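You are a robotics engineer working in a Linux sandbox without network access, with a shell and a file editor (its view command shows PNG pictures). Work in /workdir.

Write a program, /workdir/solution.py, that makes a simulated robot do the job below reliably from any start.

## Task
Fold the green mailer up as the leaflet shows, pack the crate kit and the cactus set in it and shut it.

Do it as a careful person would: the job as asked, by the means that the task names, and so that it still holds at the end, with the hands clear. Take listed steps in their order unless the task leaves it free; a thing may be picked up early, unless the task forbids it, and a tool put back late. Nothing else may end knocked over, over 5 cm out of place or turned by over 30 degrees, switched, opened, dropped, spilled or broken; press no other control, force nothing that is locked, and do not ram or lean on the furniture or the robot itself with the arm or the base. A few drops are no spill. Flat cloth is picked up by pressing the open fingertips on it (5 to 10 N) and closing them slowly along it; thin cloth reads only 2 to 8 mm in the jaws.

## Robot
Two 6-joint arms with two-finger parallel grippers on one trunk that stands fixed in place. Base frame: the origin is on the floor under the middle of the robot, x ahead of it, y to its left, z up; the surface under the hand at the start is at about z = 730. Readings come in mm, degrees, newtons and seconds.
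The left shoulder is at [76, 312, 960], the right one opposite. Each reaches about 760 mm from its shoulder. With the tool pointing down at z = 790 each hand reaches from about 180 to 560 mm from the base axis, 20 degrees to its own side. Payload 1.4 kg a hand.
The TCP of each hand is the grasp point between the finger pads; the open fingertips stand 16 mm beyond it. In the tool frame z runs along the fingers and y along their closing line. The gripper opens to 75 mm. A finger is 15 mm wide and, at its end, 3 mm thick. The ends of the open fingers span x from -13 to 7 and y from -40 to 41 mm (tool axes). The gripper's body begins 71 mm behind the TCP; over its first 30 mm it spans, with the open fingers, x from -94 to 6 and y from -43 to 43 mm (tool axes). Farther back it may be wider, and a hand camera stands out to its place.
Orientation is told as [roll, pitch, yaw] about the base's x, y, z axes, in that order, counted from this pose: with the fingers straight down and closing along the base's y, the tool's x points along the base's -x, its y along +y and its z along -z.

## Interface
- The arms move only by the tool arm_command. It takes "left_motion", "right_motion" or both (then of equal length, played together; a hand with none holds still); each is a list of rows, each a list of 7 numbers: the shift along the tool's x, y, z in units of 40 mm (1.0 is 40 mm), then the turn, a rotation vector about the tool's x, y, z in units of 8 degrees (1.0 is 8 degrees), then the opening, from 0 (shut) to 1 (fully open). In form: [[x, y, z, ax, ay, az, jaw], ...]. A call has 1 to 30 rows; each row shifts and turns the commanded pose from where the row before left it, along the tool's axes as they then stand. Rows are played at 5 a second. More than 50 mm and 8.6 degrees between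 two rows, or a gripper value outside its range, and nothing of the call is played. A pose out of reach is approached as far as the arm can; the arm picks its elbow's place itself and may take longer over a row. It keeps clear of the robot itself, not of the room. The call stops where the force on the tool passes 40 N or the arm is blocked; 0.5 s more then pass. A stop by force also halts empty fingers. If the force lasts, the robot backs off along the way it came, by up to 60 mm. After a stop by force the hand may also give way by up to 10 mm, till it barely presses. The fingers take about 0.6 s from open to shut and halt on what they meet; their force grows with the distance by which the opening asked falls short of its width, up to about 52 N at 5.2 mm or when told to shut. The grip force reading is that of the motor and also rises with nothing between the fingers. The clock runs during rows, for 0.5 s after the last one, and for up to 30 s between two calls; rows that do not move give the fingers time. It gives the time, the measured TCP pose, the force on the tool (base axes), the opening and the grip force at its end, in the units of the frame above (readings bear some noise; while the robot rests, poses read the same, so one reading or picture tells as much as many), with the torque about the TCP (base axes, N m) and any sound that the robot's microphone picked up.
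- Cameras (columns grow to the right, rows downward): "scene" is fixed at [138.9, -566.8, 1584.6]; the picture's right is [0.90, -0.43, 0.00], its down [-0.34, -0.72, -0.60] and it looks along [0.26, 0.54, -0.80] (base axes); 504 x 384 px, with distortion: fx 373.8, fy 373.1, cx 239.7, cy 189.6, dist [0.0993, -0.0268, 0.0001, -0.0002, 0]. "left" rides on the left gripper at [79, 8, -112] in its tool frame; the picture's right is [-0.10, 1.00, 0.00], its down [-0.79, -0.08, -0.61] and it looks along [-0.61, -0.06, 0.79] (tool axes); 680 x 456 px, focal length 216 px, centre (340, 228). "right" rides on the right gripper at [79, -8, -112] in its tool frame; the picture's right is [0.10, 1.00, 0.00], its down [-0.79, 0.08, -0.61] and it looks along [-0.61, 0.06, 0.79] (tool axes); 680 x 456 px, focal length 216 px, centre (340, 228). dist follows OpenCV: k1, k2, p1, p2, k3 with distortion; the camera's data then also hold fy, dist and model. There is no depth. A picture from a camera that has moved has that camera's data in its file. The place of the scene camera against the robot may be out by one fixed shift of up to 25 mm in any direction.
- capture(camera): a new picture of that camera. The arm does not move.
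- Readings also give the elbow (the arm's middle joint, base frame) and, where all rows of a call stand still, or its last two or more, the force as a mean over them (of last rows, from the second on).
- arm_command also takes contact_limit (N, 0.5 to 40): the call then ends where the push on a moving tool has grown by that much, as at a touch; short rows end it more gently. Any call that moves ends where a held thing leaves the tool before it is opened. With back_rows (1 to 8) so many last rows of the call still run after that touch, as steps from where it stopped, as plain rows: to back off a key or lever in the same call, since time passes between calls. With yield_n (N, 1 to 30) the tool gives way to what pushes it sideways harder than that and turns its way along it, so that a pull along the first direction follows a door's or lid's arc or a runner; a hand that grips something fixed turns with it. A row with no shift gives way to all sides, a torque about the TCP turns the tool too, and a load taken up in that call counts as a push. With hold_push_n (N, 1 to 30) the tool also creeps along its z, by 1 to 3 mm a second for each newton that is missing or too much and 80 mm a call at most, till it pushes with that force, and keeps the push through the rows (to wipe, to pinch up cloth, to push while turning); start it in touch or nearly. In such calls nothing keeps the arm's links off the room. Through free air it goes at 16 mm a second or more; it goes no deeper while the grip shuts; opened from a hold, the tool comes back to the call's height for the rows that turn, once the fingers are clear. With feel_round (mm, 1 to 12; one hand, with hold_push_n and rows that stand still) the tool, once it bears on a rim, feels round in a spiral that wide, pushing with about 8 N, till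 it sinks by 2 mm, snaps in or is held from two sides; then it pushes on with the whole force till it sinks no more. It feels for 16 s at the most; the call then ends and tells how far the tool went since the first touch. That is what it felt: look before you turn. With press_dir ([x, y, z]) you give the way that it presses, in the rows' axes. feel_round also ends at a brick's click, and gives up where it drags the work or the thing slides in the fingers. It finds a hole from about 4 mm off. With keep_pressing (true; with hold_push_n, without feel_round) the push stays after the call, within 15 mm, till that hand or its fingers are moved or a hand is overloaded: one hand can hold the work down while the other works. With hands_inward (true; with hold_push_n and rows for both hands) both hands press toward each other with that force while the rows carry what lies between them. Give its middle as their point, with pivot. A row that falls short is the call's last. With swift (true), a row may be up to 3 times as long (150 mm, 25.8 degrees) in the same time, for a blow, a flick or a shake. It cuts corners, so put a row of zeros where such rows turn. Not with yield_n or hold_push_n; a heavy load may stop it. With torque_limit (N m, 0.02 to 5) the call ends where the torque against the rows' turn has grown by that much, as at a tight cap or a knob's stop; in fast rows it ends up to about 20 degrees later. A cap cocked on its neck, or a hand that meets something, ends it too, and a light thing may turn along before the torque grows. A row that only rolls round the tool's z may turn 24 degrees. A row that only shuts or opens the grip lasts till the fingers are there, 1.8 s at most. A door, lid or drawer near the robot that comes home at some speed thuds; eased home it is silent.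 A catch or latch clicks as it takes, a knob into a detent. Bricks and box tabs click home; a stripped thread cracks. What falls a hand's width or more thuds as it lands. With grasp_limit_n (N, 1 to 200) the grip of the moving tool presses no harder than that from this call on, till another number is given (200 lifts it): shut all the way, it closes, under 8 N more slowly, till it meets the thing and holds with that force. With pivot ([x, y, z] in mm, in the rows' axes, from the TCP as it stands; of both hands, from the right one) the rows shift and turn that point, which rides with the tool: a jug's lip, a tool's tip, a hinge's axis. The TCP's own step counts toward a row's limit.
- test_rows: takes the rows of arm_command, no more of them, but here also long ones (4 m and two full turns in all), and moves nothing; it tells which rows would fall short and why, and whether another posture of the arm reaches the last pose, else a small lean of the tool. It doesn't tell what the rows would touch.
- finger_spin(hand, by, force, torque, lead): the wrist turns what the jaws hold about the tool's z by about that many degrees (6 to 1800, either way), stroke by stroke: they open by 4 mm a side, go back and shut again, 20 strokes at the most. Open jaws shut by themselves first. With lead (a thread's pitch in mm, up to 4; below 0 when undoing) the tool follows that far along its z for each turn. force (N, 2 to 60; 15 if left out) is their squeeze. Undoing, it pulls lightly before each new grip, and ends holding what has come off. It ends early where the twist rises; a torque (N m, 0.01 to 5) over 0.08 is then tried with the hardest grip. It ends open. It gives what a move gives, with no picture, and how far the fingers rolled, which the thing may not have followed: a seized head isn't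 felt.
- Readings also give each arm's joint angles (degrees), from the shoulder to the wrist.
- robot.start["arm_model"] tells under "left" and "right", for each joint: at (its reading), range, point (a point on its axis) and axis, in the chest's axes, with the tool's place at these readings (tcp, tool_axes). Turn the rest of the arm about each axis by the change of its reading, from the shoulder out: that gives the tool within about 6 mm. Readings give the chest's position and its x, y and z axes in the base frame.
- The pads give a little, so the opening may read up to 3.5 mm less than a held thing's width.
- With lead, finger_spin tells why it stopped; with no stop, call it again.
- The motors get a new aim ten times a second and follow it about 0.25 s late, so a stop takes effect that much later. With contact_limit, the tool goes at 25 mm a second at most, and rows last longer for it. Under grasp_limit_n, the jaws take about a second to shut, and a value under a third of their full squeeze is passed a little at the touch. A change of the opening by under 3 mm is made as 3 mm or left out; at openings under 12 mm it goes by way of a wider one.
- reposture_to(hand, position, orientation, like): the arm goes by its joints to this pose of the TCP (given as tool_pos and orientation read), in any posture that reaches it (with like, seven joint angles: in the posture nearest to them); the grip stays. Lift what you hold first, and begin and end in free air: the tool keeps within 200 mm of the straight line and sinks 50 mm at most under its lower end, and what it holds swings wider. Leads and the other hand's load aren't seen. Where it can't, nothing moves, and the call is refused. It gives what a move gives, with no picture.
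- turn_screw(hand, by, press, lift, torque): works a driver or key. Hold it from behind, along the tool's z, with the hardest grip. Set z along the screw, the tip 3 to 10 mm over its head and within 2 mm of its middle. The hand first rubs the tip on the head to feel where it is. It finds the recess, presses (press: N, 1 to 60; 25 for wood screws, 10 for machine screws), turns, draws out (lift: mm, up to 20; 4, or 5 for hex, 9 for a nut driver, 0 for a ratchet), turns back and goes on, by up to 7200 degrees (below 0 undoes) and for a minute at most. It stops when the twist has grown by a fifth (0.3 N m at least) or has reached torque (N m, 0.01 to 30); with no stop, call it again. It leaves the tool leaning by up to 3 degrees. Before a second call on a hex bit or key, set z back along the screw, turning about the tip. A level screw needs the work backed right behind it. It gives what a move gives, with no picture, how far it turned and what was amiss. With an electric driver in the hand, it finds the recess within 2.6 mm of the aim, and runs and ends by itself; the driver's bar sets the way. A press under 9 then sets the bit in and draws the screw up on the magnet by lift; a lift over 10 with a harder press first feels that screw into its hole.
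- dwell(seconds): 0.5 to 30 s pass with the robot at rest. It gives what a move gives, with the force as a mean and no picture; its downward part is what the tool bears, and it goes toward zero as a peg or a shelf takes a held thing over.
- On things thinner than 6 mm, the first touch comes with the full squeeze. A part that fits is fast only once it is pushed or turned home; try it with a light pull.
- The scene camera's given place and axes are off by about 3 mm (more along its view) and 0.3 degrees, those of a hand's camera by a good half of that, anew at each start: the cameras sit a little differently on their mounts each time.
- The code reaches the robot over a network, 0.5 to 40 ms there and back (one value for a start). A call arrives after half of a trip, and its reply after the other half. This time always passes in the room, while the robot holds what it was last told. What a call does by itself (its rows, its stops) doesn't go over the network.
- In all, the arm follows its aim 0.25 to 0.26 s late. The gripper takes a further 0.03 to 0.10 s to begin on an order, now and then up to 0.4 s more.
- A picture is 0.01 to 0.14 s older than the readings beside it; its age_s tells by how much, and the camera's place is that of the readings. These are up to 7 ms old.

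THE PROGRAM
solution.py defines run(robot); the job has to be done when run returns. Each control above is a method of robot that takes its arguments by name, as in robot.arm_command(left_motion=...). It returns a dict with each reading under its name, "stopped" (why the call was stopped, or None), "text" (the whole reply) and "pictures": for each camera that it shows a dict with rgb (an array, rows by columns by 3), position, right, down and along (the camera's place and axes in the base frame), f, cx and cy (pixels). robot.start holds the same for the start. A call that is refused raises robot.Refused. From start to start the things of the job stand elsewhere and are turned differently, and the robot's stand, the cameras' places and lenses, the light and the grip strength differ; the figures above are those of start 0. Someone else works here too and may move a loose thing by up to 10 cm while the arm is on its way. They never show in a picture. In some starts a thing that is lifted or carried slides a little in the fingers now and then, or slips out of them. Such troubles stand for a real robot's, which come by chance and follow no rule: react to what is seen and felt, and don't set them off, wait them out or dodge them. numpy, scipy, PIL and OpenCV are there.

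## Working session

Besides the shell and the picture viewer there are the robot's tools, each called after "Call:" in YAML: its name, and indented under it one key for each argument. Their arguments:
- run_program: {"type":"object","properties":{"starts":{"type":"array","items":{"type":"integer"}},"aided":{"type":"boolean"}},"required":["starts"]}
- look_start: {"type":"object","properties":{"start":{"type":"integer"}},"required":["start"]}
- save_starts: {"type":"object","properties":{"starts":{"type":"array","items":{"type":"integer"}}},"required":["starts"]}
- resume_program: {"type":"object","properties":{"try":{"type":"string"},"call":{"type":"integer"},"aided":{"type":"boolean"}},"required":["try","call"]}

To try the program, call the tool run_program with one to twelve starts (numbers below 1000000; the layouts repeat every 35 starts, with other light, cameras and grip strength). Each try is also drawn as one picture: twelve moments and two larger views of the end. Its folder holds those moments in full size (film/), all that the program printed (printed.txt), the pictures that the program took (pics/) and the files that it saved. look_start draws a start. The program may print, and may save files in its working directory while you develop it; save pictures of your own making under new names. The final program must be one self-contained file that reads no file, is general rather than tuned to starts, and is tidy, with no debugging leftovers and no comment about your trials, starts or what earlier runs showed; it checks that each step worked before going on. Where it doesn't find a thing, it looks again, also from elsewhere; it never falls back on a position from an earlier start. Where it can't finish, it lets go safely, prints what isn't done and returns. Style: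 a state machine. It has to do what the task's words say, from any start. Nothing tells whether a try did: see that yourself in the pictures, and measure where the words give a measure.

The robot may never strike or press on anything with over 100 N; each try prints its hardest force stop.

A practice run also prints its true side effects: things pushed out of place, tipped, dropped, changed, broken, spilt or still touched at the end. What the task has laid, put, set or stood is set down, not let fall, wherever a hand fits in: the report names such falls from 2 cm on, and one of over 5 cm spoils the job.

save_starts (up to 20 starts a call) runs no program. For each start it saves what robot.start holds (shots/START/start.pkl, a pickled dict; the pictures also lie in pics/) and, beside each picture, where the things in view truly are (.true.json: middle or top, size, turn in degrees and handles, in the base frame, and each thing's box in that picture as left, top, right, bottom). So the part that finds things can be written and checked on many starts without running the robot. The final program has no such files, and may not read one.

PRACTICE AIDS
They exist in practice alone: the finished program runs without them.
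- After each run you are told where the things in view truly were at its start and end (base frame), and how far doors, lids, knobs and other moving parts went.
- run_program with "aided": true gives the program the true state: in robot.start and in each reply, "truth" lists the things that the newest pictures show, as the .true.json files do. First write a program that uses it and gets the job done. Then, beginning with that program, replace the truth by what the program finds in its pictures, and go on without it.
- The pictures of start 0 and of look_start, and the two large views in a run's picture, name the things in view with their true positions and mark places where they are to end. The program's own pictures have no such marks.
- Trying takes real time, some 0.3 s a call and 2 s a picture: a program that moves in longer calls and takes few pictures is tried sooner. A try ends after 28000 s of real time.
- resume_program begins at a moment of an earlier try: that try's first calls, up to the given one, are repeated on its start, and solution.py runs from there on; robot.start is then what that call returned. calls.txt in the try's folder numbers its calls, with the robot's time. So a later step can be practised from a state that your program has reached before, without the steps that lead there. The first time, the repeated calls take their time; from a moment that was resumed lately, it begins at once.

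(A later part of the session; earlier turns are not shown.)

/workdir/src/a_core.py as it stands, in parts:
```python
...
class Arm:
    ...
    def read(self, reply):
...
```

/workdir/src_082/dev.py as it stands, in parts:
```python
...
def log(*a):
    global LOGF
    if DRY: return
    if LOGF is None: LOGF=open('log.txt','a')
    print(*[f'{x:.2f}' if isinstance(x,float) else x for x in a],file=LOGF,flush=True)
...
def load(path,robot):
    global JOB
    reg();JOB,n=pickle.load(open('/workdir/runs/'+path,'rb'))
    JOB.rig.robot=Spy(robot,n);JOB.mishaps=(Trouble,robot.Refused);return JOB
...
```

```bash
cd /workdir && for s in 205 206 207 195 202 189 198 184 177; do echo "== $s"; awk '/CK s10/,/CK s11|CK r/' runs/083_start$s/log.txt | cut -c1-200 | head -14; done
```

```text
== 205
CK s10 roll the right side call 272 t 618 01:54 cpu 45
275 took l:(40,-53,43) e(-1,1,-0) F(0,-0,1) g2 :: F=80 B=80 |420,-4,-88
278 up r:(98,-3,106) e(3,-1,-3) F(1,1,-2) g0 l:(39,-54,42) e(3,-1,-2) F(0,-1,6) g2 :: F=85 Ro=80 Rt=5 Ri=4 |418,-4,-88
279 seen r 0.97 [415.2  -0.9 -88.1] B~77 Lfe~82 Rfe~83 Ro~79 ::  |418,-4,-88
280 over r:(51,2,32) e(-1,4,5) F(3,-3,2) g36 l:(38,-54,42) e(4,-0,-2) F(1,-2,6) g2 :: Rfe=90 Rbe=95 Ro=90 Rt=78 Ri=62 |418,-3,-88
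282 shut r:(76,3,25) e(1,6,5) F(-2,2,2) g8 :: Rbe=90 Rt=61 Ri=119 |418,-3,-88
283 rocked r:(77,-0,20) e(2,3,2) F(-1,2,14) g9 :: Rt=70 Ri=110 |418,-3,-88
284 left r:(78,-23,86) e(-1,1,1) F(-1,1,0) g36 :: Rfe=88 Rbe=87 Ro=52 Rt=42 Ri=64 |418,-3,-88
287 pressed r:(71,-4,57) e(-7,-2,-4) F(-1,-1,20) g0 :: Rbe=110 Ro=58 Rt=44 Ri=74 |418,-3,-88
293 pressed r:(68,-4,57) e(-4,-3,-5) F(-1,-1,20) g0 :: B=81 Rfe=93 Rbe=118 Ro=56 Rt=46 |418,-3,-88
299 pressed r:(82,-5,56) e(-1,-3,-6) F(0,-1,22) g0 :: Rfe=91 Rbe=107 Ro=50 |418,-3,-88
MISHAP the right tab is not in its slot ['roll_side']
CK r316 RETRY the right tab is not in its slot call 316 t 700 01:58 cpu 47
== 206
CK s10 roll the right side call 260 t 574 01:53 cpu 36
262 took r:(16,-50,31) e(-1,2,1) F(0,-1,0) g2 :: F=81 B=80 |435,-10,-88
272 seen lrs 0.79 [404.4  -0.4 -89.8]  ::  |406,4,-89
277 took l:(40,-56,42) e(-0,-2,-1) F(-0,-0,0) g3 ::  |407,5,-89
280 up r:(98,-3,106) e(3,-0,-2) F(0,-0,-1) g0 l:(40,-54,41) e(4,-1,-3) F(0,-1,7) g3 :: F=86 Ro=79 Rt=5 Ri=4 |407,5,-89
281 seen r 0.96 [404.2   2.6 -89.9] B~77 Ro~78 ::  |407,5,-89
282 over r:(52,1,33) e(-1,4,6) F(2,-2,4) g34 l:(37,-55,40) e(4,-1,-3) F(0,-2,7) g3 :: Rbe=92 Ro=89 Rt=79 Ri=64 |407,5,-89
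284 shut r:(74,3,25) e(-0,6,5) F(-1,2,0) g8 :: Rbe=90 Rt=60 Ri=120 |408,5,-89
285 rocked r:(75,-1,20) e(-1,2,2) F(-1,3,12) g9 :: Rfe=90 Rt=69 Ri=111 |408,5,-89
286 left r:(80,-25,85) e(0,-0,-0) F(-1,2,-1) g36 :: Rbe=87 Ro=52 Rt=42 Ri=65 |407,5,-89
289 pressed r:(72,-3,58) e(-5,-2,-4) F(-0,-2,20) g0 :: Rbe=105 Ro=56 Rt=41 Ri=78 |407,5,-89
295 pressed r:(65,-3,58) e(-8,-2,-4) F(-1,-1,22) g0 :: Rbe=114 Ro=59 Rt=44 Ri=74 |408,5,-89
301 pressed r:(77,-4,58) e(-5,-3,-5) F(-1,-2,21) g0 :: Rbe=101 Ro=52 |408,5,-89
MISHAP the right tab is not in its slot ['roll_side']
== 207
CK s10 roll the right side call 249 t 550 01:52 cpu 36
251 took l:(39,-55,42) e(-1,0,-0) F(0,-0,0) g2 :: F=82 B=79 |391,-12,-88
254 up r:(97,-3,106) e(3,-1,-3) F(1,-0,-1) g0 l:(40,-53,41) e(3,-1,-2) F(1,-1,7) g2 :: F=86 Ro=81 Rt=5 Ri=4 |391,-12,-88
255 seen r 0.91 [399.1  -9.9 -88.1] B~77 Lfe~84 Ro~81 ::  |391,-12,-88
256 over r:(51,2,31) e(-1,5,5) F(2,-1,3) g36 l:(40,-52,41) e(3,-1,-2) F(-0,-1,7) g2 :: Rbe=95 Ro=90 Rt=78 Ri=63 |391,-12,-88
258 shut r:(75,3,25) e(1,6,4) F(0,1,4) g8 :: Rbe=90 Rt=60 Ri=119 |391,-12,-88
259 rocked r:(77,1,21) e(1,4,3) F(1,-1,14) g9 :: Rt=68 Ri=112 |391,-12,-88
260 left r:(79,-25,85) e(-1,0,-0) F(-1,1,0) g36 :: Rbe=87 Ro=52 Rt=42 Ri=64 |391,-12,-88
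265 pressed r:(70,-2,59) e(-8,-0,-2) F(-0,-3,22) g0 :: Rbe=109 Ro=58 Rt=45 Ri=73 |391,-12,-88
271 pressed r:(60,-1,58) e(-12,0,-4) F(1,-2,21) g0 :: B=85 Rbe=139 Ro=63 |391,-12,-88
277 pressed r:(75,-1,58) e(-7,0,-3) F(1,-2,21) g0 :: B=81 Rbe=115 Ro=54 Rt=47 |391,-12,-88
MISHAP the right tab is not in its slot ['roll_side']
CK r294 RETRY the right tab is not in its slot call 294 t 634 01:55 cpu 39
== 195
CK s10 roll the right side call 261 t 573 01:52 cpu 36
265 took l:(40,-54,42) e(1,-1,-2) F(-1,-0,-0) g2 :: B=82 |395,26,-86
268 up r:(99,-2,107) e(3,-0,-2) F(1,-1,-2) g0 l:(41,-52,41) e(3,1,-2) F(1,-1,7) g2 :: F=86 Rfe=88 Ro=80 Rt=5 Ri=4 |395,25,-86
269 seen r 0.96 [394.    0.8 -89.6] B~80 Lfe~80 Rfe~80 Ro~80 ::  |395,25,-86
270 over r:(48,2,35) e(-3,4,7) F(1,-2,4) g36 l:(42,-51,41) e(3,1,-2) F(0,-2,8) g2 :: Rbe=92 Ro=89 Rt=87 Ri=51 |395,25,-86
272 shut r:(71,3,27) e(-2,7,7) F(-2,1,1) g9 :: Rfe=90 Rbe=90 Rt=61 Ri=119 |396,26,-86
   # 273 ['heard: click']
273 rocked r:(71,-2,20) e(-5,1,2) F(-4,2,11) g9 :: B=87 Rt=81 Ri=99 |396,26,-86
274 left r:(80,-25,85) e(0,-1,-0) F(-1,0,-1) g36 ::  |396,25,-86 tilt 1
282 seen lrs 0.92 [397.    1.2 -89.4] F~88 B~87 Lfe~80 ::  |395,25,-86
CK s11 raise the left side call 282 t 623 01:54 cpu 39
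== 202
CK s10 roll the right side call 253 t 573 01:52 cpu 37
258 took l:(40,-54,43) e(0,-1,-0) F(1,1,-1) g3 :: F=82 B=81 |425,2,-89
261 up r:(98,-3,106) e(4,-1,-4) F(2,2,-2) g0 l:(41,-54,40) e(4,-0,-3) F(-1,-2,7) g3 :: F=86 Ro=80 Rt=5 Ri=4 |425,2,-89
262 seen r 0.95 [412.2  -4.7 -91. ] B~81 Ro~79 ::  |425,2,-89
263 over r:(53,2,32) e(0,4,5) F(3,-2,3) g33 l:(40,-53,40) e(5,-0,-3) F(1,-1,7) g3 :: Ro=89 Rt=88 Ri=57 |425,2,-89
265 shut r:(75,4,26) e(0,7,6) F(-2,3,1) g9 :: Rfe=90 Rt=62 Ri=118 |425,3,-89
   # 266 ['heard: click']
266 rocked r:(73,-1,18) e(-2,2,0) F(-3,2,10) g9 :: B=87 Rbe=89 Rt=80 Ri=100 |425,3,-89
267 left r:(81,-26,83) e(0,-0,-2) F(-1,1,-1) g36 ::  |425,3,-89 tilt 1
275 seen lrs 0.94 [414.6  -5.9 -90.6] F~87 B~87 Rt~84 ::  |425,2,-89
CK s11 raise the left side call 275 t 622 01:55 cpu 40
== 189
CK s10 roll the right side call 326 t 759 01:57 cpu 62
331 took l:(40,-54,42) e(1,0,-0) F(-1,-1,0) g2 :: B=82 |410,2,-86
334 up r:(97,-2,106) e(3,0,-3) F(1,-0,-0) g0 l:(41,-53,41) e(3,-1,-2) F(1,-2,7) g2 :: F=86 Ro=81 Rt=5 Ri=4 |410,2,-86
335 seen r 0.96 [419.4  -8.9 -87.7] B~79 Rfe~83 Ro~80 ::  |410,2,-86
336 over r:(50,2,33) e(-1,5,7) F(2,-2,4) g36 l:(40,-52,41) e(3,-1,-2) F(1,-2,7) g2 :: Ro=90 Rt=86 Ri=53 |410,2,-86
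338 shut r:(75,3,26) e(0,7,7) F(-1,1,2) g9 :: Rbe=90 Rt=61 Ri=119 |410,3,-86
   # 339 ['heard: click']
339 rocked r:(78,0,21) e(2,3,3) F(-1,1,14) g9 :: B=88 Rt=81 Ri=100 |410,3,-86
340 left r:(80,-26,84) e(0,-1,-1) F(-0,2,-2) g36 :: F=88 |410,3,-86 tilt 1
348 seen lrs 0.92 [420.9  -9.6 -87.7] F~88 B~86 Rt~84 ::  |410,2,-86
CK s11 raise the left side call 348 t 814 01:59 cpu 65
== 198
CK s10 roll the right side call 258 t 573 01:52 cpu 37
262 took l:(39,-52,44) e(-1,1,1) F(-1,0,0) g2 :: F=82 B=80 |422,11,-87
265 up r:(98,-4,105) e(3,-2,-4) F(1,-0,-3) g0 l:(39,-52,42) e(1,2,-0) F(0,-2,6) g2 :: F=86 Ro=80 Rt=5 Ri=4 |421,10,-87
266 seen r 0.96 [417.3   6.5 -88.6] B~79 Lfe~83 Ro~79 ::  |421,10,-87
267 over r:(50,-0,31) e(-1,3,6) F(3,-3,2) g36 l:(37,-60,41) e(1,2,-0) F(1,-2,8) g2 :: Ro=89 Rt=80 Ri=62 |422,10,-87
269 shut r:(76,3,25) e(1,6,4) F(-2,3,-0) g9 :: Rbe=90 Rt=61 Ri=118 |422,10,-87
270 rocked r:(75,-2,19) e(-1,1,1) F(-0,2,13) g9 :: Rt=75 Ri=106 |422,10,-87
271 left r:(78,-26,84) e(-2,-0,-0) F(-3,2,-2) g36 ::  |422,10,-87
   # 274 ['heard: click']
274 pressed r:(76,-3,58) e(-1,-2,-3) F(0,-1,22) g0 :: Rt=81 Ri=98 |422,10,-87
283 seen lrs 0.95 [417.4   3.8 -87.7] F~87 B~88 Lfe~83 ::  |422,9,-87
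CK s11 raise the left side call 283 t 632 01:55 cpu 41
== 184
CK s10 roll the right side call 274 t 594 01:54 cpu 38
277 took l:(39,-52,43) e(-1,1,-0) F(1,1,2) g2 :: F=81 B=80 |436,0,-90
280 up r:(98,-2,108) e(3,-0,-1) F(1,-0,-2) g0 l:(40,-51,41) e(3,2,-2) F(0,-2,5) g2 :: F=85 Ro=80 Rt=5 Ri=4 |435,0,-91
281 seen r 0.96 [420.7  -3.1 -91.6] B~78 Rfe~83 Ro~79 ::  |435,0,-91
282 over r:(52,2,32) e(-0,5,6) F(2,-3,2) g34 l:(39,-56,41) e(3,2,-2) F(0,-2,7) g2 :: Rfe=90 Ro=90 Rt=82 Ri=62 |435,0,-90
284 shut r:(75,1,24) e(-0,5,5) F(1,1,1) g8 :: Rbe=90 Rt=62 Ri=118 |435,0,-91
285 rocked r:(76,-2,18) e(0,1,-0) F(-1,2,11) g9 :: Rt=77 Ri=104 |435,0,-91
286 left r:(80,-24,85) e(0,0,0) F(-2,2,-0) g36 :: Rt=75 |435,0,-91
   # 291 ['heard: click']
291 pressed r:(76,-5,57) e(-2,-3,-5) F(-1,-1,22) g0 :: Rt=83 Ri=96 |435,0,-91
300 seen lrs 0.91 [425.7  -4.1 -91.7] F~87 B~87 ::  |434,0,-91
CK s11 raise the left side call 300 t 655 01:57 cpu 41
== 177
CK s10 roll the right side call 263 t 585 01:52 cpu 42
265 took l:(38,-53,43) e(-2,2,0) F(-0,-1,0) g2 :: F=80 B=80 |412,8,-90
268 up r:(98,-4,107) e(3,-2,-3) F(1,-0,-0) g0 l:(38,-51,42) e(1,2,-1) F(1,-1,6) g2 :: F=86 Ro=80 Rt=5 Ri=4 |411,8,-89
269 seen r 0.94 [406.2   7.2 -89.9] B~79 Lfe~83 Rfe~83 Ro~80 ::  |411,8,-89
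270 over r:(50,1,32) e(-2,4,5) F(1,-1,4) g36 l:(37,-53,42) e(1,2,-1) F(1,-2,6) g2 :: Rfe=89 Rbe=89 Ro=89 Rt=84 Ri=58 |412,9,-89
272 shut r:(74,2,25) e(-1,5,5) F(-1,2,1) g8 :: Ro=90 Rt=62 Ri=118 |412,9,-89
   # 273 ['heard: click']
273 rocked r:(75,-2,19) e(-0,1,1) F(-2,2,11) g9 :: B=87 Rt=80 Ri=100 |412,9,-89
274 left r:(82,-27,84) e(2,-2,-1) F(-0,1,-2) g36 :: Rt=78 |412,9,-89 tilt 1
282 seen lrs 0.92 [407.8   5.9 -89.9] F~87 B~87 Lfe~83 Rt~84 Ri~96 ::  |411,9,-89
CK s11 raise the left side call 282 t 634 01:55 cpu 45
```

```bash
cd /workdir && ls runs/083_start205 | head -40; ls runs/083_start205/pics | wc -l; ls runs/083_start205/pics | sed -n 1,10p; cat tmp/v.py | head -30
```

```text
calls.txt
ck_r316.pkl
ck_r344.pkl
ck_r378.pkl
ck_r417.pkl
ck_s0.pkl
ck_s1.pkl
ck_s10.pkl
ck_s2.pkl
ck_s3.pkl
ck_s4.pkl
ck_s5.pkl
ck_s6.pkl
ck_s7.pkl
ck_s8.pkl
ck_s9.pkl
film
film.png
log.txt
ob_044.pkl
ob_048.pkl
ob_050.pkl
ob_063.pkl
ob_068.pkl
ob_075.pkl
ob_081.pkl
ob_087.pkl
ob_089.pkl
ob_099.pkl
ob_116.pkl
ob_152.pkl
ob_156.pkl
ob_175.pkl
ob_179.pkl
ob_198.pkl
ob_203.pkl
ob_222.pkl
ob_228.pkl
ob_247.pkl
ob_251.pkl
184
000_left.json
000_left.png
000_right.json
000_right.png
000_scene.json
000_scene.png
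002_scene.json
002_scene.png
004_left.json
004_left.png
exec(open('/workdir/tmp/lib.py').read())
ims=[]
for p in sys.argv[1:]:
    vs,m,t=ob(p);m.angle.update(t);m.fit(vs,(),10)
    for v in vs:
        im=draw(v,m,3,2);uv=v.project(m.at(0,0,40))*2
        if v.name!='scene': uv=np.array(im.shape[1::-1])-uv
        k=int(2*v.f[0]*190/np.linalg.norm(v.p-m.at(0,0,40)));ims.append(cv2.getRectSubPix(im,(2*k,2*k),tuple(map(float,uv))))
mont(ims,min(3,len(ims)),size=(500,500))
```

```bash
cd /workdir && for s in 184 177 202 189; do echo "== $s"; awk '/CK s18/,0' runs/083_start$s/log.txt | cut -c1-200 | head -24; done; for d in runs/082_start*; do echo "== $d"; awk '/CK s18/,0' $d/log.txt | cut -c1-160 | head -9|tail -8; done
```

```text
== 184
CK s18 shut the lid call 553 t 1112 02:14 cpu 64
555 seen r 0.80 [401.3  -3.1 -92.2] lid~2 tuck~56 Rt~84 ::  |414,-1,-92
560 bent r:(1,-6,115) e(1,6,0) F(1,-1,6) g37 :: lid=14 tuck=132 |413,0,-92
562 36 r:(2,-22,98) e(2,-1,-4) F(-0,2,2) g40 :: lid=7 tuck=134 |392,0,-92
563 46 r:(2,-31,90) e(2,-3,0) F(-1,2,3) g40 :: lid=13 |386,0,-91
   # 564 ['stopped in row 3 (right hand): the held thing left the tool; the commanded pose is now the measured one']
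566 55 r:(0,-33,77) e(1,-2,-1) F(2,-1,4) g40 :: lid=23 |385,1,-91
567 64 r:(0,-32,64) e(0,1,0) F(2,-1,5) g40 :: lid=32 |385,1,-91
568 opened r:(1,-0,87) e(1,5,2) F(-2,1,4) g66 :: lid=16 tuck=88 |376,0,-89
573 home r:(-3,9,78) e(-4,20,13) F(3,-0,19) g66 :: lid=40 |379,0,-89 tilt 17
580 seen lrs 0.87 [361.6  -3.7 -88.5] lid~23 tuck~73 Rt~84 Rw~90 ::  |372,0,-88
CK r580 RETRY the card does not stay folded call 580 t 1178 02:16 cpu 68
583 took l:(17,-48,28) e(0,-0,-2) F(0,0,1) g0 :: lid=22 tuck=77 |411,-93,-79
MISHAP the fingers missed the front wall ['shift_to', 'take_wall', 'check_grip']
CK r592 RETRY the fingers missed the front wall call 592 t 1201 02:17 cpu 68
595 seen lrs 0.84 [398.3 -95.5 -79. ] lid~25 tuck~73 Rt~84 Rw~90 ::  |411,-93,-79
598 took r:(17,-50,29) e(0,-1,-0) F(0,2,-0) g0 ::  |433,-12,-87
MISHAP the fingers missed the front wall ['shift_to', 'take_wall', 'check_grip']
CK r607 RETRY the fingers missed the front wall call 607 t 1223 02:17 cpu 72
610 seen lrs 0.89 [422.6 -15.4 -87.5] lid~26 tuck~72 Rt~84 Ri~96 Rw~90 ::  |433,-12,-87
613 took r:(16,-48,29) e(0,0,-1) F(-0,-0,1) g0 ::  |464,78,-95
MISHAP the fingers missed the front wall ['shift_to', 'take_wall', 'check_grip']
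CK r622 RETRY the fingers missed the front wall call 622 t 1246 02:18 cpu 76
GAVE UP shut the lid
== 177
CK s18 shut the lid call 532 t 1084 02:11 cpu 67
534 seen r 0.85 [402.2  -1.2 -90.1] lid~3 tuck~57 Rt~84 Ri~96 ::  |408,0,-90
536 bent r:(1,-6,115) e(1,6,-0) F(2,-2,6) g38 :: lid=14 tuck=131 |406,0,-90
538 36 r:(0,-13,103) e(0,7,0) F(-1,5,3) g38 :: lid=12 tuck=136 |397,0,-91
539 46 r:(-1,-28,90) e(-1,-1,0) F(-1,3,4) g38 :: lid=16 |382,0,-90
540 55 r:(-1,-30,81) e(-1,1,3) F(-0,3,2) g38 :: lid=23 |382,0,-90
541 64 r:(-2,-32,69) e(-2,0,4) F(1,0,6) g39 :: lid=33 |381,0,-90
542 opened r:(-1,1,87) e(-1,5,3) F(-1,3,6) g66 :: lid=16 tuck=87 |371,-1,-88
   # 547 ['stopped in row 4 (right hand): the arm was blocked; the commanded pose is now the measured one']
MISHAP a move was cut short: stopped in row 4 (right hand): the arm was blocked; the commanded pose is now the measured one ['shut_lid']
CK r556 RETRY a move was cut short: stopped in row 4 (right hand): the arm was blocked; the commanded pose is now the measured one call 556 t 1125 02:13 cpu 67
559 seen lrs 0.90 [381.4  -0.7 -85.2] lid~22 tuck~77 Rt~84 Ri~96 :: lid=19 tuck=80 |387,1,-85
564 took r:(15,-48,29) e(-1,-0,-1) F(-1,-0,1) g0 ::  |411,90,-93
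MISHAP the fingers missed the front wall ['shift_to', 'take_wall', 'check_grip']
CK r573 RETRY the fingers missed the front wall call 573 t 1147 02:13 cpu 69
576 seen lrs 0.91 [407.2  87.4 -92.9] lid~22 tuck~77 ::  |411,90,-93
578 took l:(17,-49,29) e(1,-1,-1) F(1,-1,1) g0 ::  |437,11,-86
MISHAP the fingers missed the front wall ['shift_to', 'take_wall', 'check_grip']
CK r587 RETRY the fingers missed the front wall call 587 t 1169 02:14 cpu 73
590 seen lrs 0.94 [433.2   8.8 -86.3] lid~22 tuck~77 Rt~84 ::  |437,11,-86
595 took l:(17,-50,28) e(0,-2,-1) F(-0,0,-1) g0 ::  |474,-73,-80
MISHAP the fingers missed the front wall ['shift_to', 'take_wall', 'check_grip']
CK r604 RETRY the fingers missed the front wall call 604 t 1193 02:14 cpu 77
GAVE UP shut the lid
== 202
CK s18 shut the lid call 551 t 1130 02:13 cpu 65
553 seen r 0.81 [403.4  -1.  -88.4] lid~2 tuck~56 Rt~84 Ri~96 ::  |414,4,-87
555 bent r:(0,-8,116) e(0,4,1) F(0,1,5) g38 :: lid=14 tuck=132 |411,5,-87
557 36 r:(-0,-16,104) e(-0,4,1) F(-0,3,4) g38 :: lid=23 tuck=134 |411,5,-87
559 46 r:(-1,-24,92) e(-1,3,3) F(-0,2,4) g38 :: lid=34 |411,5,-87
560 55 r:(-1,-29,80) e(-1,2,3) F(-0,1,4) g38 :: lid=45 |411,5,-87
561 64 r:(-1,-36,62) e(-1,-4,-5) F(-0,-0,6) g38 :: lid=66 tuck=130 |411,5,-87
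562 opened r:(3,-11,73) e(3,-6,-9) F(-1,3,2) g67 :: lid=79 tuck=99 |403,1,-88
567 home r:(2,-14,61) e(2,-4,-0) F(4,-4,16) g66 :: lid=92 tuck=88 |403,0,-88
574 seen lrs 0.86 [396.1  -6.7 -88.8] lid~86 tuck~81 Rt~84 Ri~96 ::  |407,1,-87
CK end END call 574 t 1192 02:15 cpu 67
== 189
CK s18 shut the lid call 678 t 1378 02:18 cpu 104
680 seen r 0.87 [420.9  -1.2 -90.8] lid~4 tuck~59 Rt~84 Ri~96 ::  |411,10,-90
682 bent r:(1,-5,117) e(1,6,1) F(0,1,4) g38 :: lid=13 tuck=130 |411,10,-90
684 36 r:(1,-12,105) e(1,7,2) F(-1,3,3) g38 :: lid=18 tuck=135 |409,10,-90
686 46 r:(0,-21,93) e(0,4,3) F(2,0,4) g39 :: lid=29 |408,10,-90
687 55 r:(-0,-30,81) e(-0,-1,2) F(0,3,4) g39 :: lid=44 tuck=132 |408,10,-90
689 64 r:(1,-39,59) e(1,-8,-8) F(1,-0,5) g38 :: lid=69 tuck=125 |408,10,-90
690 opened r:(2,-2,81) e(1,1,-3) F(-0,2,1) g66 :: lid=63 tuck=106 |405,10,-90
693 home r:(3,-10,59) e(3,-2,-4) F(-0,0,8) g66 :: lid=92 tuck=88 |402,9,-90
700 seen lrs 0.77 [414.5  -2.6 -90.6] lid~87 tuck~77 Rt~84 Ri~96 Rw~90 ::  |405,9,-89
CK end END call 700 t 1441 02:19 cpu 106
== runs/082_start142
629 seen r 0.86 [406.5  -0.2 -95.6] lid~2 tuck~41 Rt~84 Ri~96 ::  |413,1,-95
631 bent r:(0,-15,117) e(0,-2,2) F(0,-0,6) g39 :: lid=21 tuck=119 |413,1,-95
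632 36 r:(-0,-22,104) e(0,0,2) F(-1,2,5) g39 :: lid=30 tuck=124 |413,1,-95
633 46 r:(0,-30,90) e(0,-2,1) F(-1,1,5) g39 :: lid=42 |413,1,-95
634 55 r:(0,-33,76) e(0,-2,-0) F(-0,-1,4) g39 :: lid=52 |413,1,-95
635 64 r:(-0,-33,64) e(-0,-0,-1) F(1,-2,4) g39 :: lid=62 |415,2,-95
636 opened r:(1,3,84) e(1,8,0) F(-0,2,3) g66 :: tuck=106 |414,0,-95
639 home r:(4,-9,63) e(3,1,1) F(1,1,5) g66 :: lid=89 tuck=91 |409,-3,-96
== runs/082_start144
== runs/082_start149
== runs/082_start150
612 seen r 0.80 [400.5  -7.  -88.5] lid~3 tuck~41 Rt~84 Ri~96 ::  |407,-22,-91
615 bent r:(1,-11,119) e(1,-1,3) F(2,-1,5) g37 :: lid=20 tuck=120 |408,-21,-91
616 36 r:(0,-19,105) e(1,1,2) F(-0,1,4) g38 :: lid=28 tuck=127 |407,-21,-91
617 46 r:(0,-26,92) e(0,0,1) F(1,1,4) g38 :: lid=38 |407,-21,-91
618 55 r:(-0,-30,79) e(-0,-0,1) F(-1,2,2) g38 :: lid=49 tuck=129 |407,-21,-91
619 64 r:(-0,-32,66) e(-0,-0,-0) F(0,-1,5) g38 :: lid=60 |407,-21,-91
620 opened r:(0,4,83) e(-0,7,-2) F(-1,3,3) g66 :: lid=62 tuck=106 |408,-21,-91
623 home r:(2,-10,65) e(2,-0,2) F(-0,-0,5) g66 :: lid=86 tuck=93 |400,-23,-91
== runs/082_start151
== runs/082_start153
721 seen r 0.87 [397.8   4.1 -89.4] lid~2 tuck~41 Rt~84 ::  |406,14,-88
723 bent r:(3,-25,111) e(3,-12,-5) F(1,-1,4) g39 :: lid=44 tuck=86 |418,15,-87
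725 36 r:(5,-32,94) e(5,-11,-9) F(-1,1,1) g39 :: lid=59 tuck=71 |424,14,-87
727 46 r:(4,-29,88) e(4,-2,-2) F(-0,0,-0) g39 :: lid=63 tuck=68 |434,12,-87
729 55 r:(-2,-28,81) e(-2,2,3) F(-1,0,0) g39 :: lid=65 |441,16,-89
730 64 r:(-3,-32,67) e(-2,1,1) F(1,-0,3) g39 :: lid=72 |442,16,-89
731 opened r:(2,1,84) e(1,6,-1) F(-1,3,1) g66 :: lid=74 tuck=52 |436,12,-89
735 home r:(1,-6,67) e(0,4,5) F(4,-1,6) g66 :: lid=86 tuck=43 |432,12,-90
== runs/082_start154
730 seen r 0.85 [419.   -4.5 -87.9] lid~6 tuck~40 Rt~84 Ri~96 ::  |409,9,-86
732 bent r:(1,-15,117) e(1,-3,1) F(0,1,5) g38 :: lid=25 tuck=116 |413,9,-86
733 36 r:(1,-22,106) e(2,-2,3) F(-0,2,6) g39 :: lid=34 tuck=118 |413,9,-86
734 46 r:(2,-30,90) e(2,-3,-1) F(-0,2,4) g39 :: lid=45 tuck=120 |413,9,-86
735 55 r:(-1,-30,77) e(-0,-0,-2) F(-0,0,4) g39 :: lid=55 |416,12,-86
736 64 r:(-0,-32,64) e(-0,-0,-2) F(0,-1,5) g39 :: lid=64 |417,12,-86
737 opened r:(2,4,85) e(2,7,0) F(-2,3,3) g67 :: tuck=106 |416,10,-85
740 home r:(2,-8,63) e(2,1,-0) F(0,1,4) g67 :: lid=89 tuck=91 |410,10,-86
== runs/082_start158
642 seen r 0.82 [400.4   1.3 -87.6] lid~2 tuck~44 Rt~84 Ri~96 ::  |397,-2,-88
644 bent r:(-0,-12,117) e(-1,0,2) F(0,-1,4) g37 :: lid=19 tuck=124 |398,-2,-88
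645 36 r:(-1,-17,104) e(-1,4,2) F(-1,3,4) g38 :: lid=25 tuck=131 |397,-2,-88
646 46 r:(-1,-25,91) e(-1,2,2) F(-1,1,3) g38 :: lid=36 |397,-2,-88
647 55 r:(-1,-30,80) e(-1,1,3) F(0,1,4) g38 :: lid=45 |397,-2,-88
648 64 r:(-1,-33,66) e(-1,-0,1) F(1,-1,6) g38 :: lid=58 |397,-2,-88
649 opened r:(-0,2,83) e(-0,7,-1) F(-1,2,3) g67 :: lid=61 tuck=106 |397,-2,-88
653 home r:(4,-12,60) e(3,-2,-1) F(2,-1,7) g66 :: lid=92 tuck=88 |389,-7,-88
== runs/082_start160
702 seen r 0.89 [404.2   0.  -90. ] lid~2 tuck~42 Rt~84 Ri~96 ::  |408,26,-86
704 bent r:(1,-19,117) e(1,-6,1) F(1,-1,8) g38 :: lid=28 tuck=111 |410,26,-86
706 36 r:(3,-26,104) e(3,-5,1) F(0,1,6) g38 :: lid=37 tuck=114 |410,26,-86
707 46 r:(0,-31,86) e(0,-3,-4) F(-1,-0,7) g38 :: lid=50 tuck=119 |413,27,-86
708 55 r:(-0,-32,73) e(-0,-1,-4) F(-1,1,2) g38 :: lid=60 |415,29,-86
709 64 r:(0,-33,62) e(0,-0,-3) F(0,-1,4) g38 :: lid=68 |416,29,-86
710 opened r:(2,4,85) e(2,9,1) F(-0,3,2) g67 :: lid=63 tuck=106 |413,27,-86
713 home r:(2,-7,61) e(2,3,-1) F(0,2,5) g67 :: lid=92 tuck=88 |409,25,-86
== runs/082_start167
608 seen r 0.88 [393.  -13.2 -89.3] lid~3 tuck~44 Rt~84 ::  |401,-10,-88
610 bent r:(0,-21,117) e(1,-10,-1) F(-0,-1,6) g37 :: lid=34 tuck=109 |406,-9,-88
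612 36 r:(0,-29,104) e(0,-9,-0) F(0,0,6) g38 :: lid=43 |406,-9,-88
613 46 r:(-1,-25,87) e(-1,1,-3) F(-3,3,2) g38 :: lid=55 |417,-9,-89
614 55 r:(0,-29,76) e(0,1,-2) F(0,0,2) g38 :: lid=63 |418,-12,-88
615 64 r:(1,-31,66) e(1,1,-1) F(-1,1,3) g38 :: lid=69 tuck=104 |419,-13,-88
616 opened r:(8,-0,79) e(7,4,-5) F(-1,3,1) g66 :: lid=75 tuck=101 |413,-17,-89
620 home r:(4,-7,63) e(3,2,0) F(3,1,7) g66 :: lid=92 tuck=88 |409,-15,-89
== runs/082_start171
648 seen r 0.83 [398.9  -5.1 -90.2] lid~3 tuck~41 Rt~84 Ri~96 ::  |398,-5,-90
651 bent r:(0,-16,117) e(-1,-5,1) F(1,1,6) g38 :: lid=26 tuck=116 |403,-5,-89
652 36 r:(-0,-22,105) e(-0,-2,2) F(-1,0,5) g39 :: lid=34 tuck=121 |402,-5,-89
653 46 r:(-0,-30,91) e(-0,-4,-0) F(0,0,5) g39 :: lid=45 |402,-5,-89
654 55 r:(-0,-33,78) e(0,-3,-1) F(-1,-0,5) g39 :: lid=55 |402,-5,-89
655 64 r:(-1,-33,65) e(-1,-1,-1) F(-0,0,4) g39 :: lid=64 |405,-5,-89
656 opened r:(4,6,84) e(3,10,-2) F(-1,2,1) g67 :: tuck=106 |406,-6,-89
660 home r:(4,-7,61) e(4,2,-2) F(2,-0,4) g67 :: lid=92 tuck=88 |399,-7,-91
== runs/082_start172
```

```bash
cd /workdir && for d in runs/083_start{184,177,195,202,189,198} runs/082_start{142,150,153,154,158,160,167,171}; do echo -n "$d "; python3 - $d <<'E'
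import sys,re
t=open(sys.argv[1]+'/log.txt').read()
i=t.index('CK s18');a={}
for l in t[:i].split('\n'):
    if '::' in l:
        for k,v in re.findall(r'(\w+)=(-?\d+)',l.split('::')[1]): a[k]=int(v)
print({k:a.get(k) for k in('Rw','Lw','tuck','lid','B','F','Rt','Ri','Lt','Li','Ro','Lo')})
E
done; ls runs/083_start184/film; python3 - <<'E'
import json
d=json.load(open('/workdir/shots/0/pics/000_scene.true.json')) if __import__('os').path.exists('/workdir/shots/0/pics/000_scene.true.json') else None
print(str(d)[:600])
E
```

```text
runs/083_start184 {'Rw': 96, 'Lw': 91, 'tuck': 58, 'lid': -1, 'B': 90, 'F': 89, 'Rt': 80, 'Ri': 99, 'Lt': 82, 'Li': 98, 'Ro': 90, 'Lo': 90}
runs/083_start177 {'Rw': 94, 'Lw': 93, 'tuck': 59, 'lid': 0, 'B': 90, 'F': 88, 'Rt': 76, 'Ri': 103, 'Lt': 84, 'Li': 96, 'Ro': 90, 'Lo': 90}
runs/083_start195 {'Rw': 94, 'Lw': 91, 'tuck': 57, 'lid': 0, 'B': 90, 'F': 88, 'Rt': 80, 'Ri': 101, 'Lt': 83, 'Li': 97, 'Ro': 89, 'Lo': 90}
runs/083_start202 {'Rw': 94, 'Lw': 92, 'tuck': 59, 'lid': -1, 'B': 90, 'F': 89, 'Rt': 79, 'Ri': 102, 'Lt': 83, 'Li': 96, 'Ro': 89, 'Lo': 90}
runs/083_start189 {'Rw': 95, 'Lw': 93, 'tuck': 61, 'lid': -1, 'B': 90, 'F': 89, 'Rt': 79, 'Ri': 101, 'Lt': 81, 'Li': 98, 'Ro': 90, 'Lo': 90}
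runs/083_start198 {'Rw': 95, 'Lw': 96, 'tuck': 55, 'lid': 4, 'B': 90, 'F': 89, 'Rt': 77, 'Ri': 102, 'Lt': 86, 'Li': 93, 'Ro': 89, 'Lo': 90}
runs/082_start142 {'Rw': 96, 'Lw': 92, 'tuck': 44, 'lid': -1, 'B': 90, 'F': 89, 'Rt': 75, 'Ri': 103, 'Lt': 85, 'Li': 93, 'Ro': 89, 'Lo': 89}
runs/082_start150 {'Rw': 92, 'Lw': 92, 'tuck': 44, 'lid': -1, 'B': 91, 'F': 89, 'Rt': 76, 'Ri': 103, 'Lt': 82, 'Li': 98, 'Ro': 90, 'Lo': 90}
runs/082_start153 {'Rw': 94, 'Lw': 92, 'tuck': 43, 'lid': -1, 'B': 90, 'F': 89, 'Rt': 80, 'Ri': 99, 'Lt': 83, 'Li': 96, 'Ro': 90, 'Lo': 90}
runs/082_start154 {'Rw': 94, 'Lw': 93, 'tuck': 42, 'lid': 2, 'B': 91, 'F': 89, 'Rt': 78, 'Ri': 103, 'Lt': 86, 'Li': 92, 'Ro': 90, 'Lo': 89}
runs/082_start158 {'Rw': 94, 'Lw': 94, 'tuck': 46, 'lid': 0, 'B': 90, 'F': 89, 'Rt': 77, 'Ri': 102, 'Lt': 82, 'Li': 96, 'Ro': 89, 'Lo': 90}
runs/082_start160 {'Rw': 95, 'Lw': 92, 'tuck': 43, 'lid': 0, 'B': 90, 'F': 89, 'Rt': 78, 'Ri': 100, 'Lt': 80, 'Li': 98, 'Ro': 90, 'Lo': 90}
runs/082_start167 {'Rw': 92, 'Lw': 92, 'tuck': 46, 'lid': -1, 'B': 90, 'F': 89, 'Rt': 81, 'Ri': 100, 'Lt': 83, 'Li': 95, 'Ro': 90, 'Lo': 90}
runs/082_start171 {'Rw': 95, 'Lw': 93, 'tuck': 43, 'lid': -1, 'B': 90, 'F': 89, 'Rt': 78, 'Ri': 102, 'Lt': 83, 'Li': 98, 'Ro': 90, 'Lo': 90}
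00_0s.png
01_67s.png
02_121s.png
03_239s.png
04_358s.png
05_544s.png
06_656s.png
07_798s.png
08_904s.png
09_1099s.png
10_1178s.png
11_1246s.png
{'time_s': 0.0, 'things': [{'name': 'green mailer', 'centre': [398.0, 28.0, 731.0], 'size': [166.0, 97.0, 3.0], 'yaw': -102.0, 'tilt': 0, 'foot_top_z': [730.0, 733.0], 'box': [211, 157, 257, 201]}, {'name': 'crate kit', 'centre': [585.0, 206.0, 738.0], 'size': [84.0, 52.0, 17.0], 'yaw': -118.0, 'tilt': 0, 'foot_top_z': [730.0, 747.0], 'box': [253, 109, 271, 132]}, {'name': 'green mailer inside', 'top': [402.0, 27.0, 733.0], 'size': [122.0, 70.0], 'yaw': -102.0}, {'name': 'cactus set', 'centre': [526.0, -179.0, 738.0], 'size': [56.0, 46.0, 17.0], 'yaw': -158.0, 'tilt': 0, 'foot_top_z': [730.0, 
```

View /workdir/runs/083_start195/film.png

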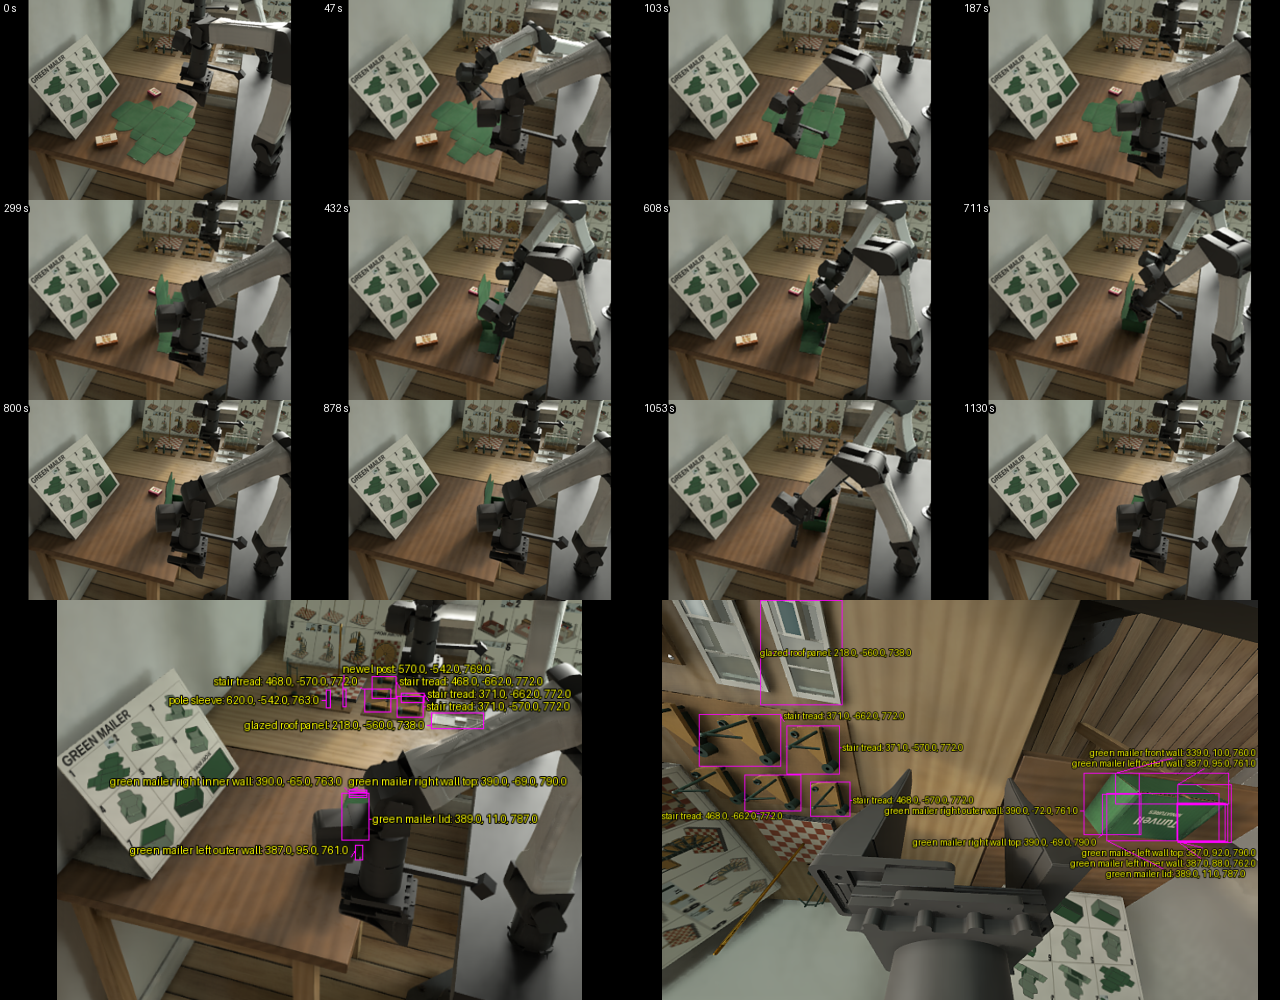

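```bash
cd /workdir && python3 - <<'E'
import sys,re,glob
for d in sorted(glob.glob('runs/08[0-3]_start*')):
    try: t=open(d+'/log.txt').read()
    except: continue
    a={};out=[];st=''
    for l in t.split('\n'):
        m=re.match(r'CK (s\d+)',l)
        if m:
            st=m[1]
            if st in('s5','s6','s7','s9','s10'): out.append(f"{st}:B{a.get('B')}F{a.get('F')}")
        if '::' in l:
            for k,v in re.findall(r'(\w+)=(-?\d+)',l.split('::')[1]): a[k]=int(v)
            w=l.split()
            c='R' if st=='s10' else 'L'
            if st in('s10','s12') and w[1] in('over','rocked'): out.append(f"{c}{w[1][0]}{a.get(c+'t')}"+(f" B{a.get('B')}" if w[1]=='over' else ' '+w[2][2:]))
    if len(out)>5: print(d[5:],' '.join(out[:9]))
E
```

```text
082_start142 s5:B139F78 s6:B85F78 s7:B85F78 s9:B79F86 s10:B84F83 Ro80 B80 Rr80 (76,-2,18) Lo98 B90 Lr87 (74,1,21)
082_start144 s5:B137F80 s6:B86F80 s7:B86F80 s9:B80F87 s10:B83F82 Ro82 B80 Rr73 (76,-1,19) Lo43 B88 Lr78 (69,-2,19)
082_start149 s5:B139F75 s6:B85F73 s7:B85F73 s9:B80F86 s10:B83F84 Ro88 B83 Rr80 (75,-2,18) Lo98 B90 Lr83 (76,0,20)
082_start150 s5:B140F76 s6:B86F76 s7:B86F76 s9:B80F86 s10:B87F83 Ro83 B80 Rr80 (78,-0,20) Lo98 B90 Lr82 (71,-1,20)
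082_start153 s5:B139F76 s6:B86F76 s7:B86F76 s9:B80F86 s10:B88F83 Ro82 B80 Rr76 (76,-2,19) Lo98 B90 Lr85 (75,1,20)
082_start154 s5:B138F79 s6:B86F79 s7:B86F79 s9:B80F86 s10:B86F83 Ro85 B81 Rr80 (79,-1,18) Lo98 B90 Lr88 (72,4,24)
082_start158 s5:B139F78 s6:B86F78 s7:B86F78 s9:B81F85 s10:B85F83 Ro85 B81 Rr80 (77,-1,19) Lo97 B90 Lr84 (75,2,20)
082_start160 s5:B139F78 s6:B87F75 s7:B85F75 s9:B80F86 s10:B85F84 Ro82 B81 Rr74 (76,-2,18) Lo98 B88 Lr83 (75,3,24)
082_start167 s5:B140F77 s6:B87F77 s7:B87F77 s9:B81F85 s10:B86F84 Ro89 B82 Rr82 (71,-1,19) Lo98 B90 Lr85 (75,1,20)
082_start171 s5:B139F76 s6:B86F76 s7:B86F76 s9:B79F86 s10:B86F83 Ro86 B81 Rr80 (75,-1,19) Lo99 B90 Lr84 (75,2,21)
082_start172 s5:B139F78 s6:B86F78 s7:B84F78 s9:B81F86 s10:B84F83 Ro84 B81 Rr80 (76,2,21) Lo98 B89 Lr87 (74,2,22)
083_start177 s5:B139F79 s6:B86F79 s7:B86F79 s9:B80F86 s10:B86F82 Ro84 B80 Rr80 (75,-2,19) Lo98 B90 Lr84 (76,0,19)
083_start184 s5:B140F75 s6:B86F70 s7:B86F70 s9:B79F86 s10:B84F83 Ro82 B80 Rr77 (76,-2,18) Lo99 B90 Lr82 (76,1,20)
083_start189 s5:B139F76 s6:B88F76 s7:B88F76 s9:B81F83 s10:B88F83 Ro86 B82 Rr81 (78,0,21) Lo98 B90 Lr83 (75,3,24)
083_start195 s5:B139F80 s6:B88F79 s7:B88F79 s9:B79F86 s10:B86F83 Ro87 B82 Rr81 (71,-2,20) Lo99 B90 Lr85 (77,3,24)
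083_start198 s5:B138F78 s6:B86F78 s7:B86F78 s9:B78F86 s10:B84F84 Ro80 B80 Rr75 (75,-2,19) Lo99 B88 Lr81 (76,3,22)
083_start202 s5:B140F74 s6:B86F74 s7:B86F74 s9:B75F86 s10:B86F84 Ro88 B81 Rr80 (73,-1,18) Lo98 B90 Lr85 (73,1,19)
083_start205 s5:B138F77 s6:B87F77 s7:B87F77 s9:B80F86 s10:B87F83 Ro78 B80 Rr70 (77,-0,20) Ro-8 B86 Ro24 B80
083_start206 s5:B139F77 s6:B86F77 s7:B86F77 s9:B79F85 s10:B88F83 Ro79 B80 Rr69 (75,-1,20) Ro-2 B82 Ro24 B78
083_start207 s5:B137F74 s6:B86F74 s7:B86F74 s9:B78F86 s10:B87F83 Ro78 B79 Rr68 (77,1,21) Ro-2 B81 Ro19 B79
```

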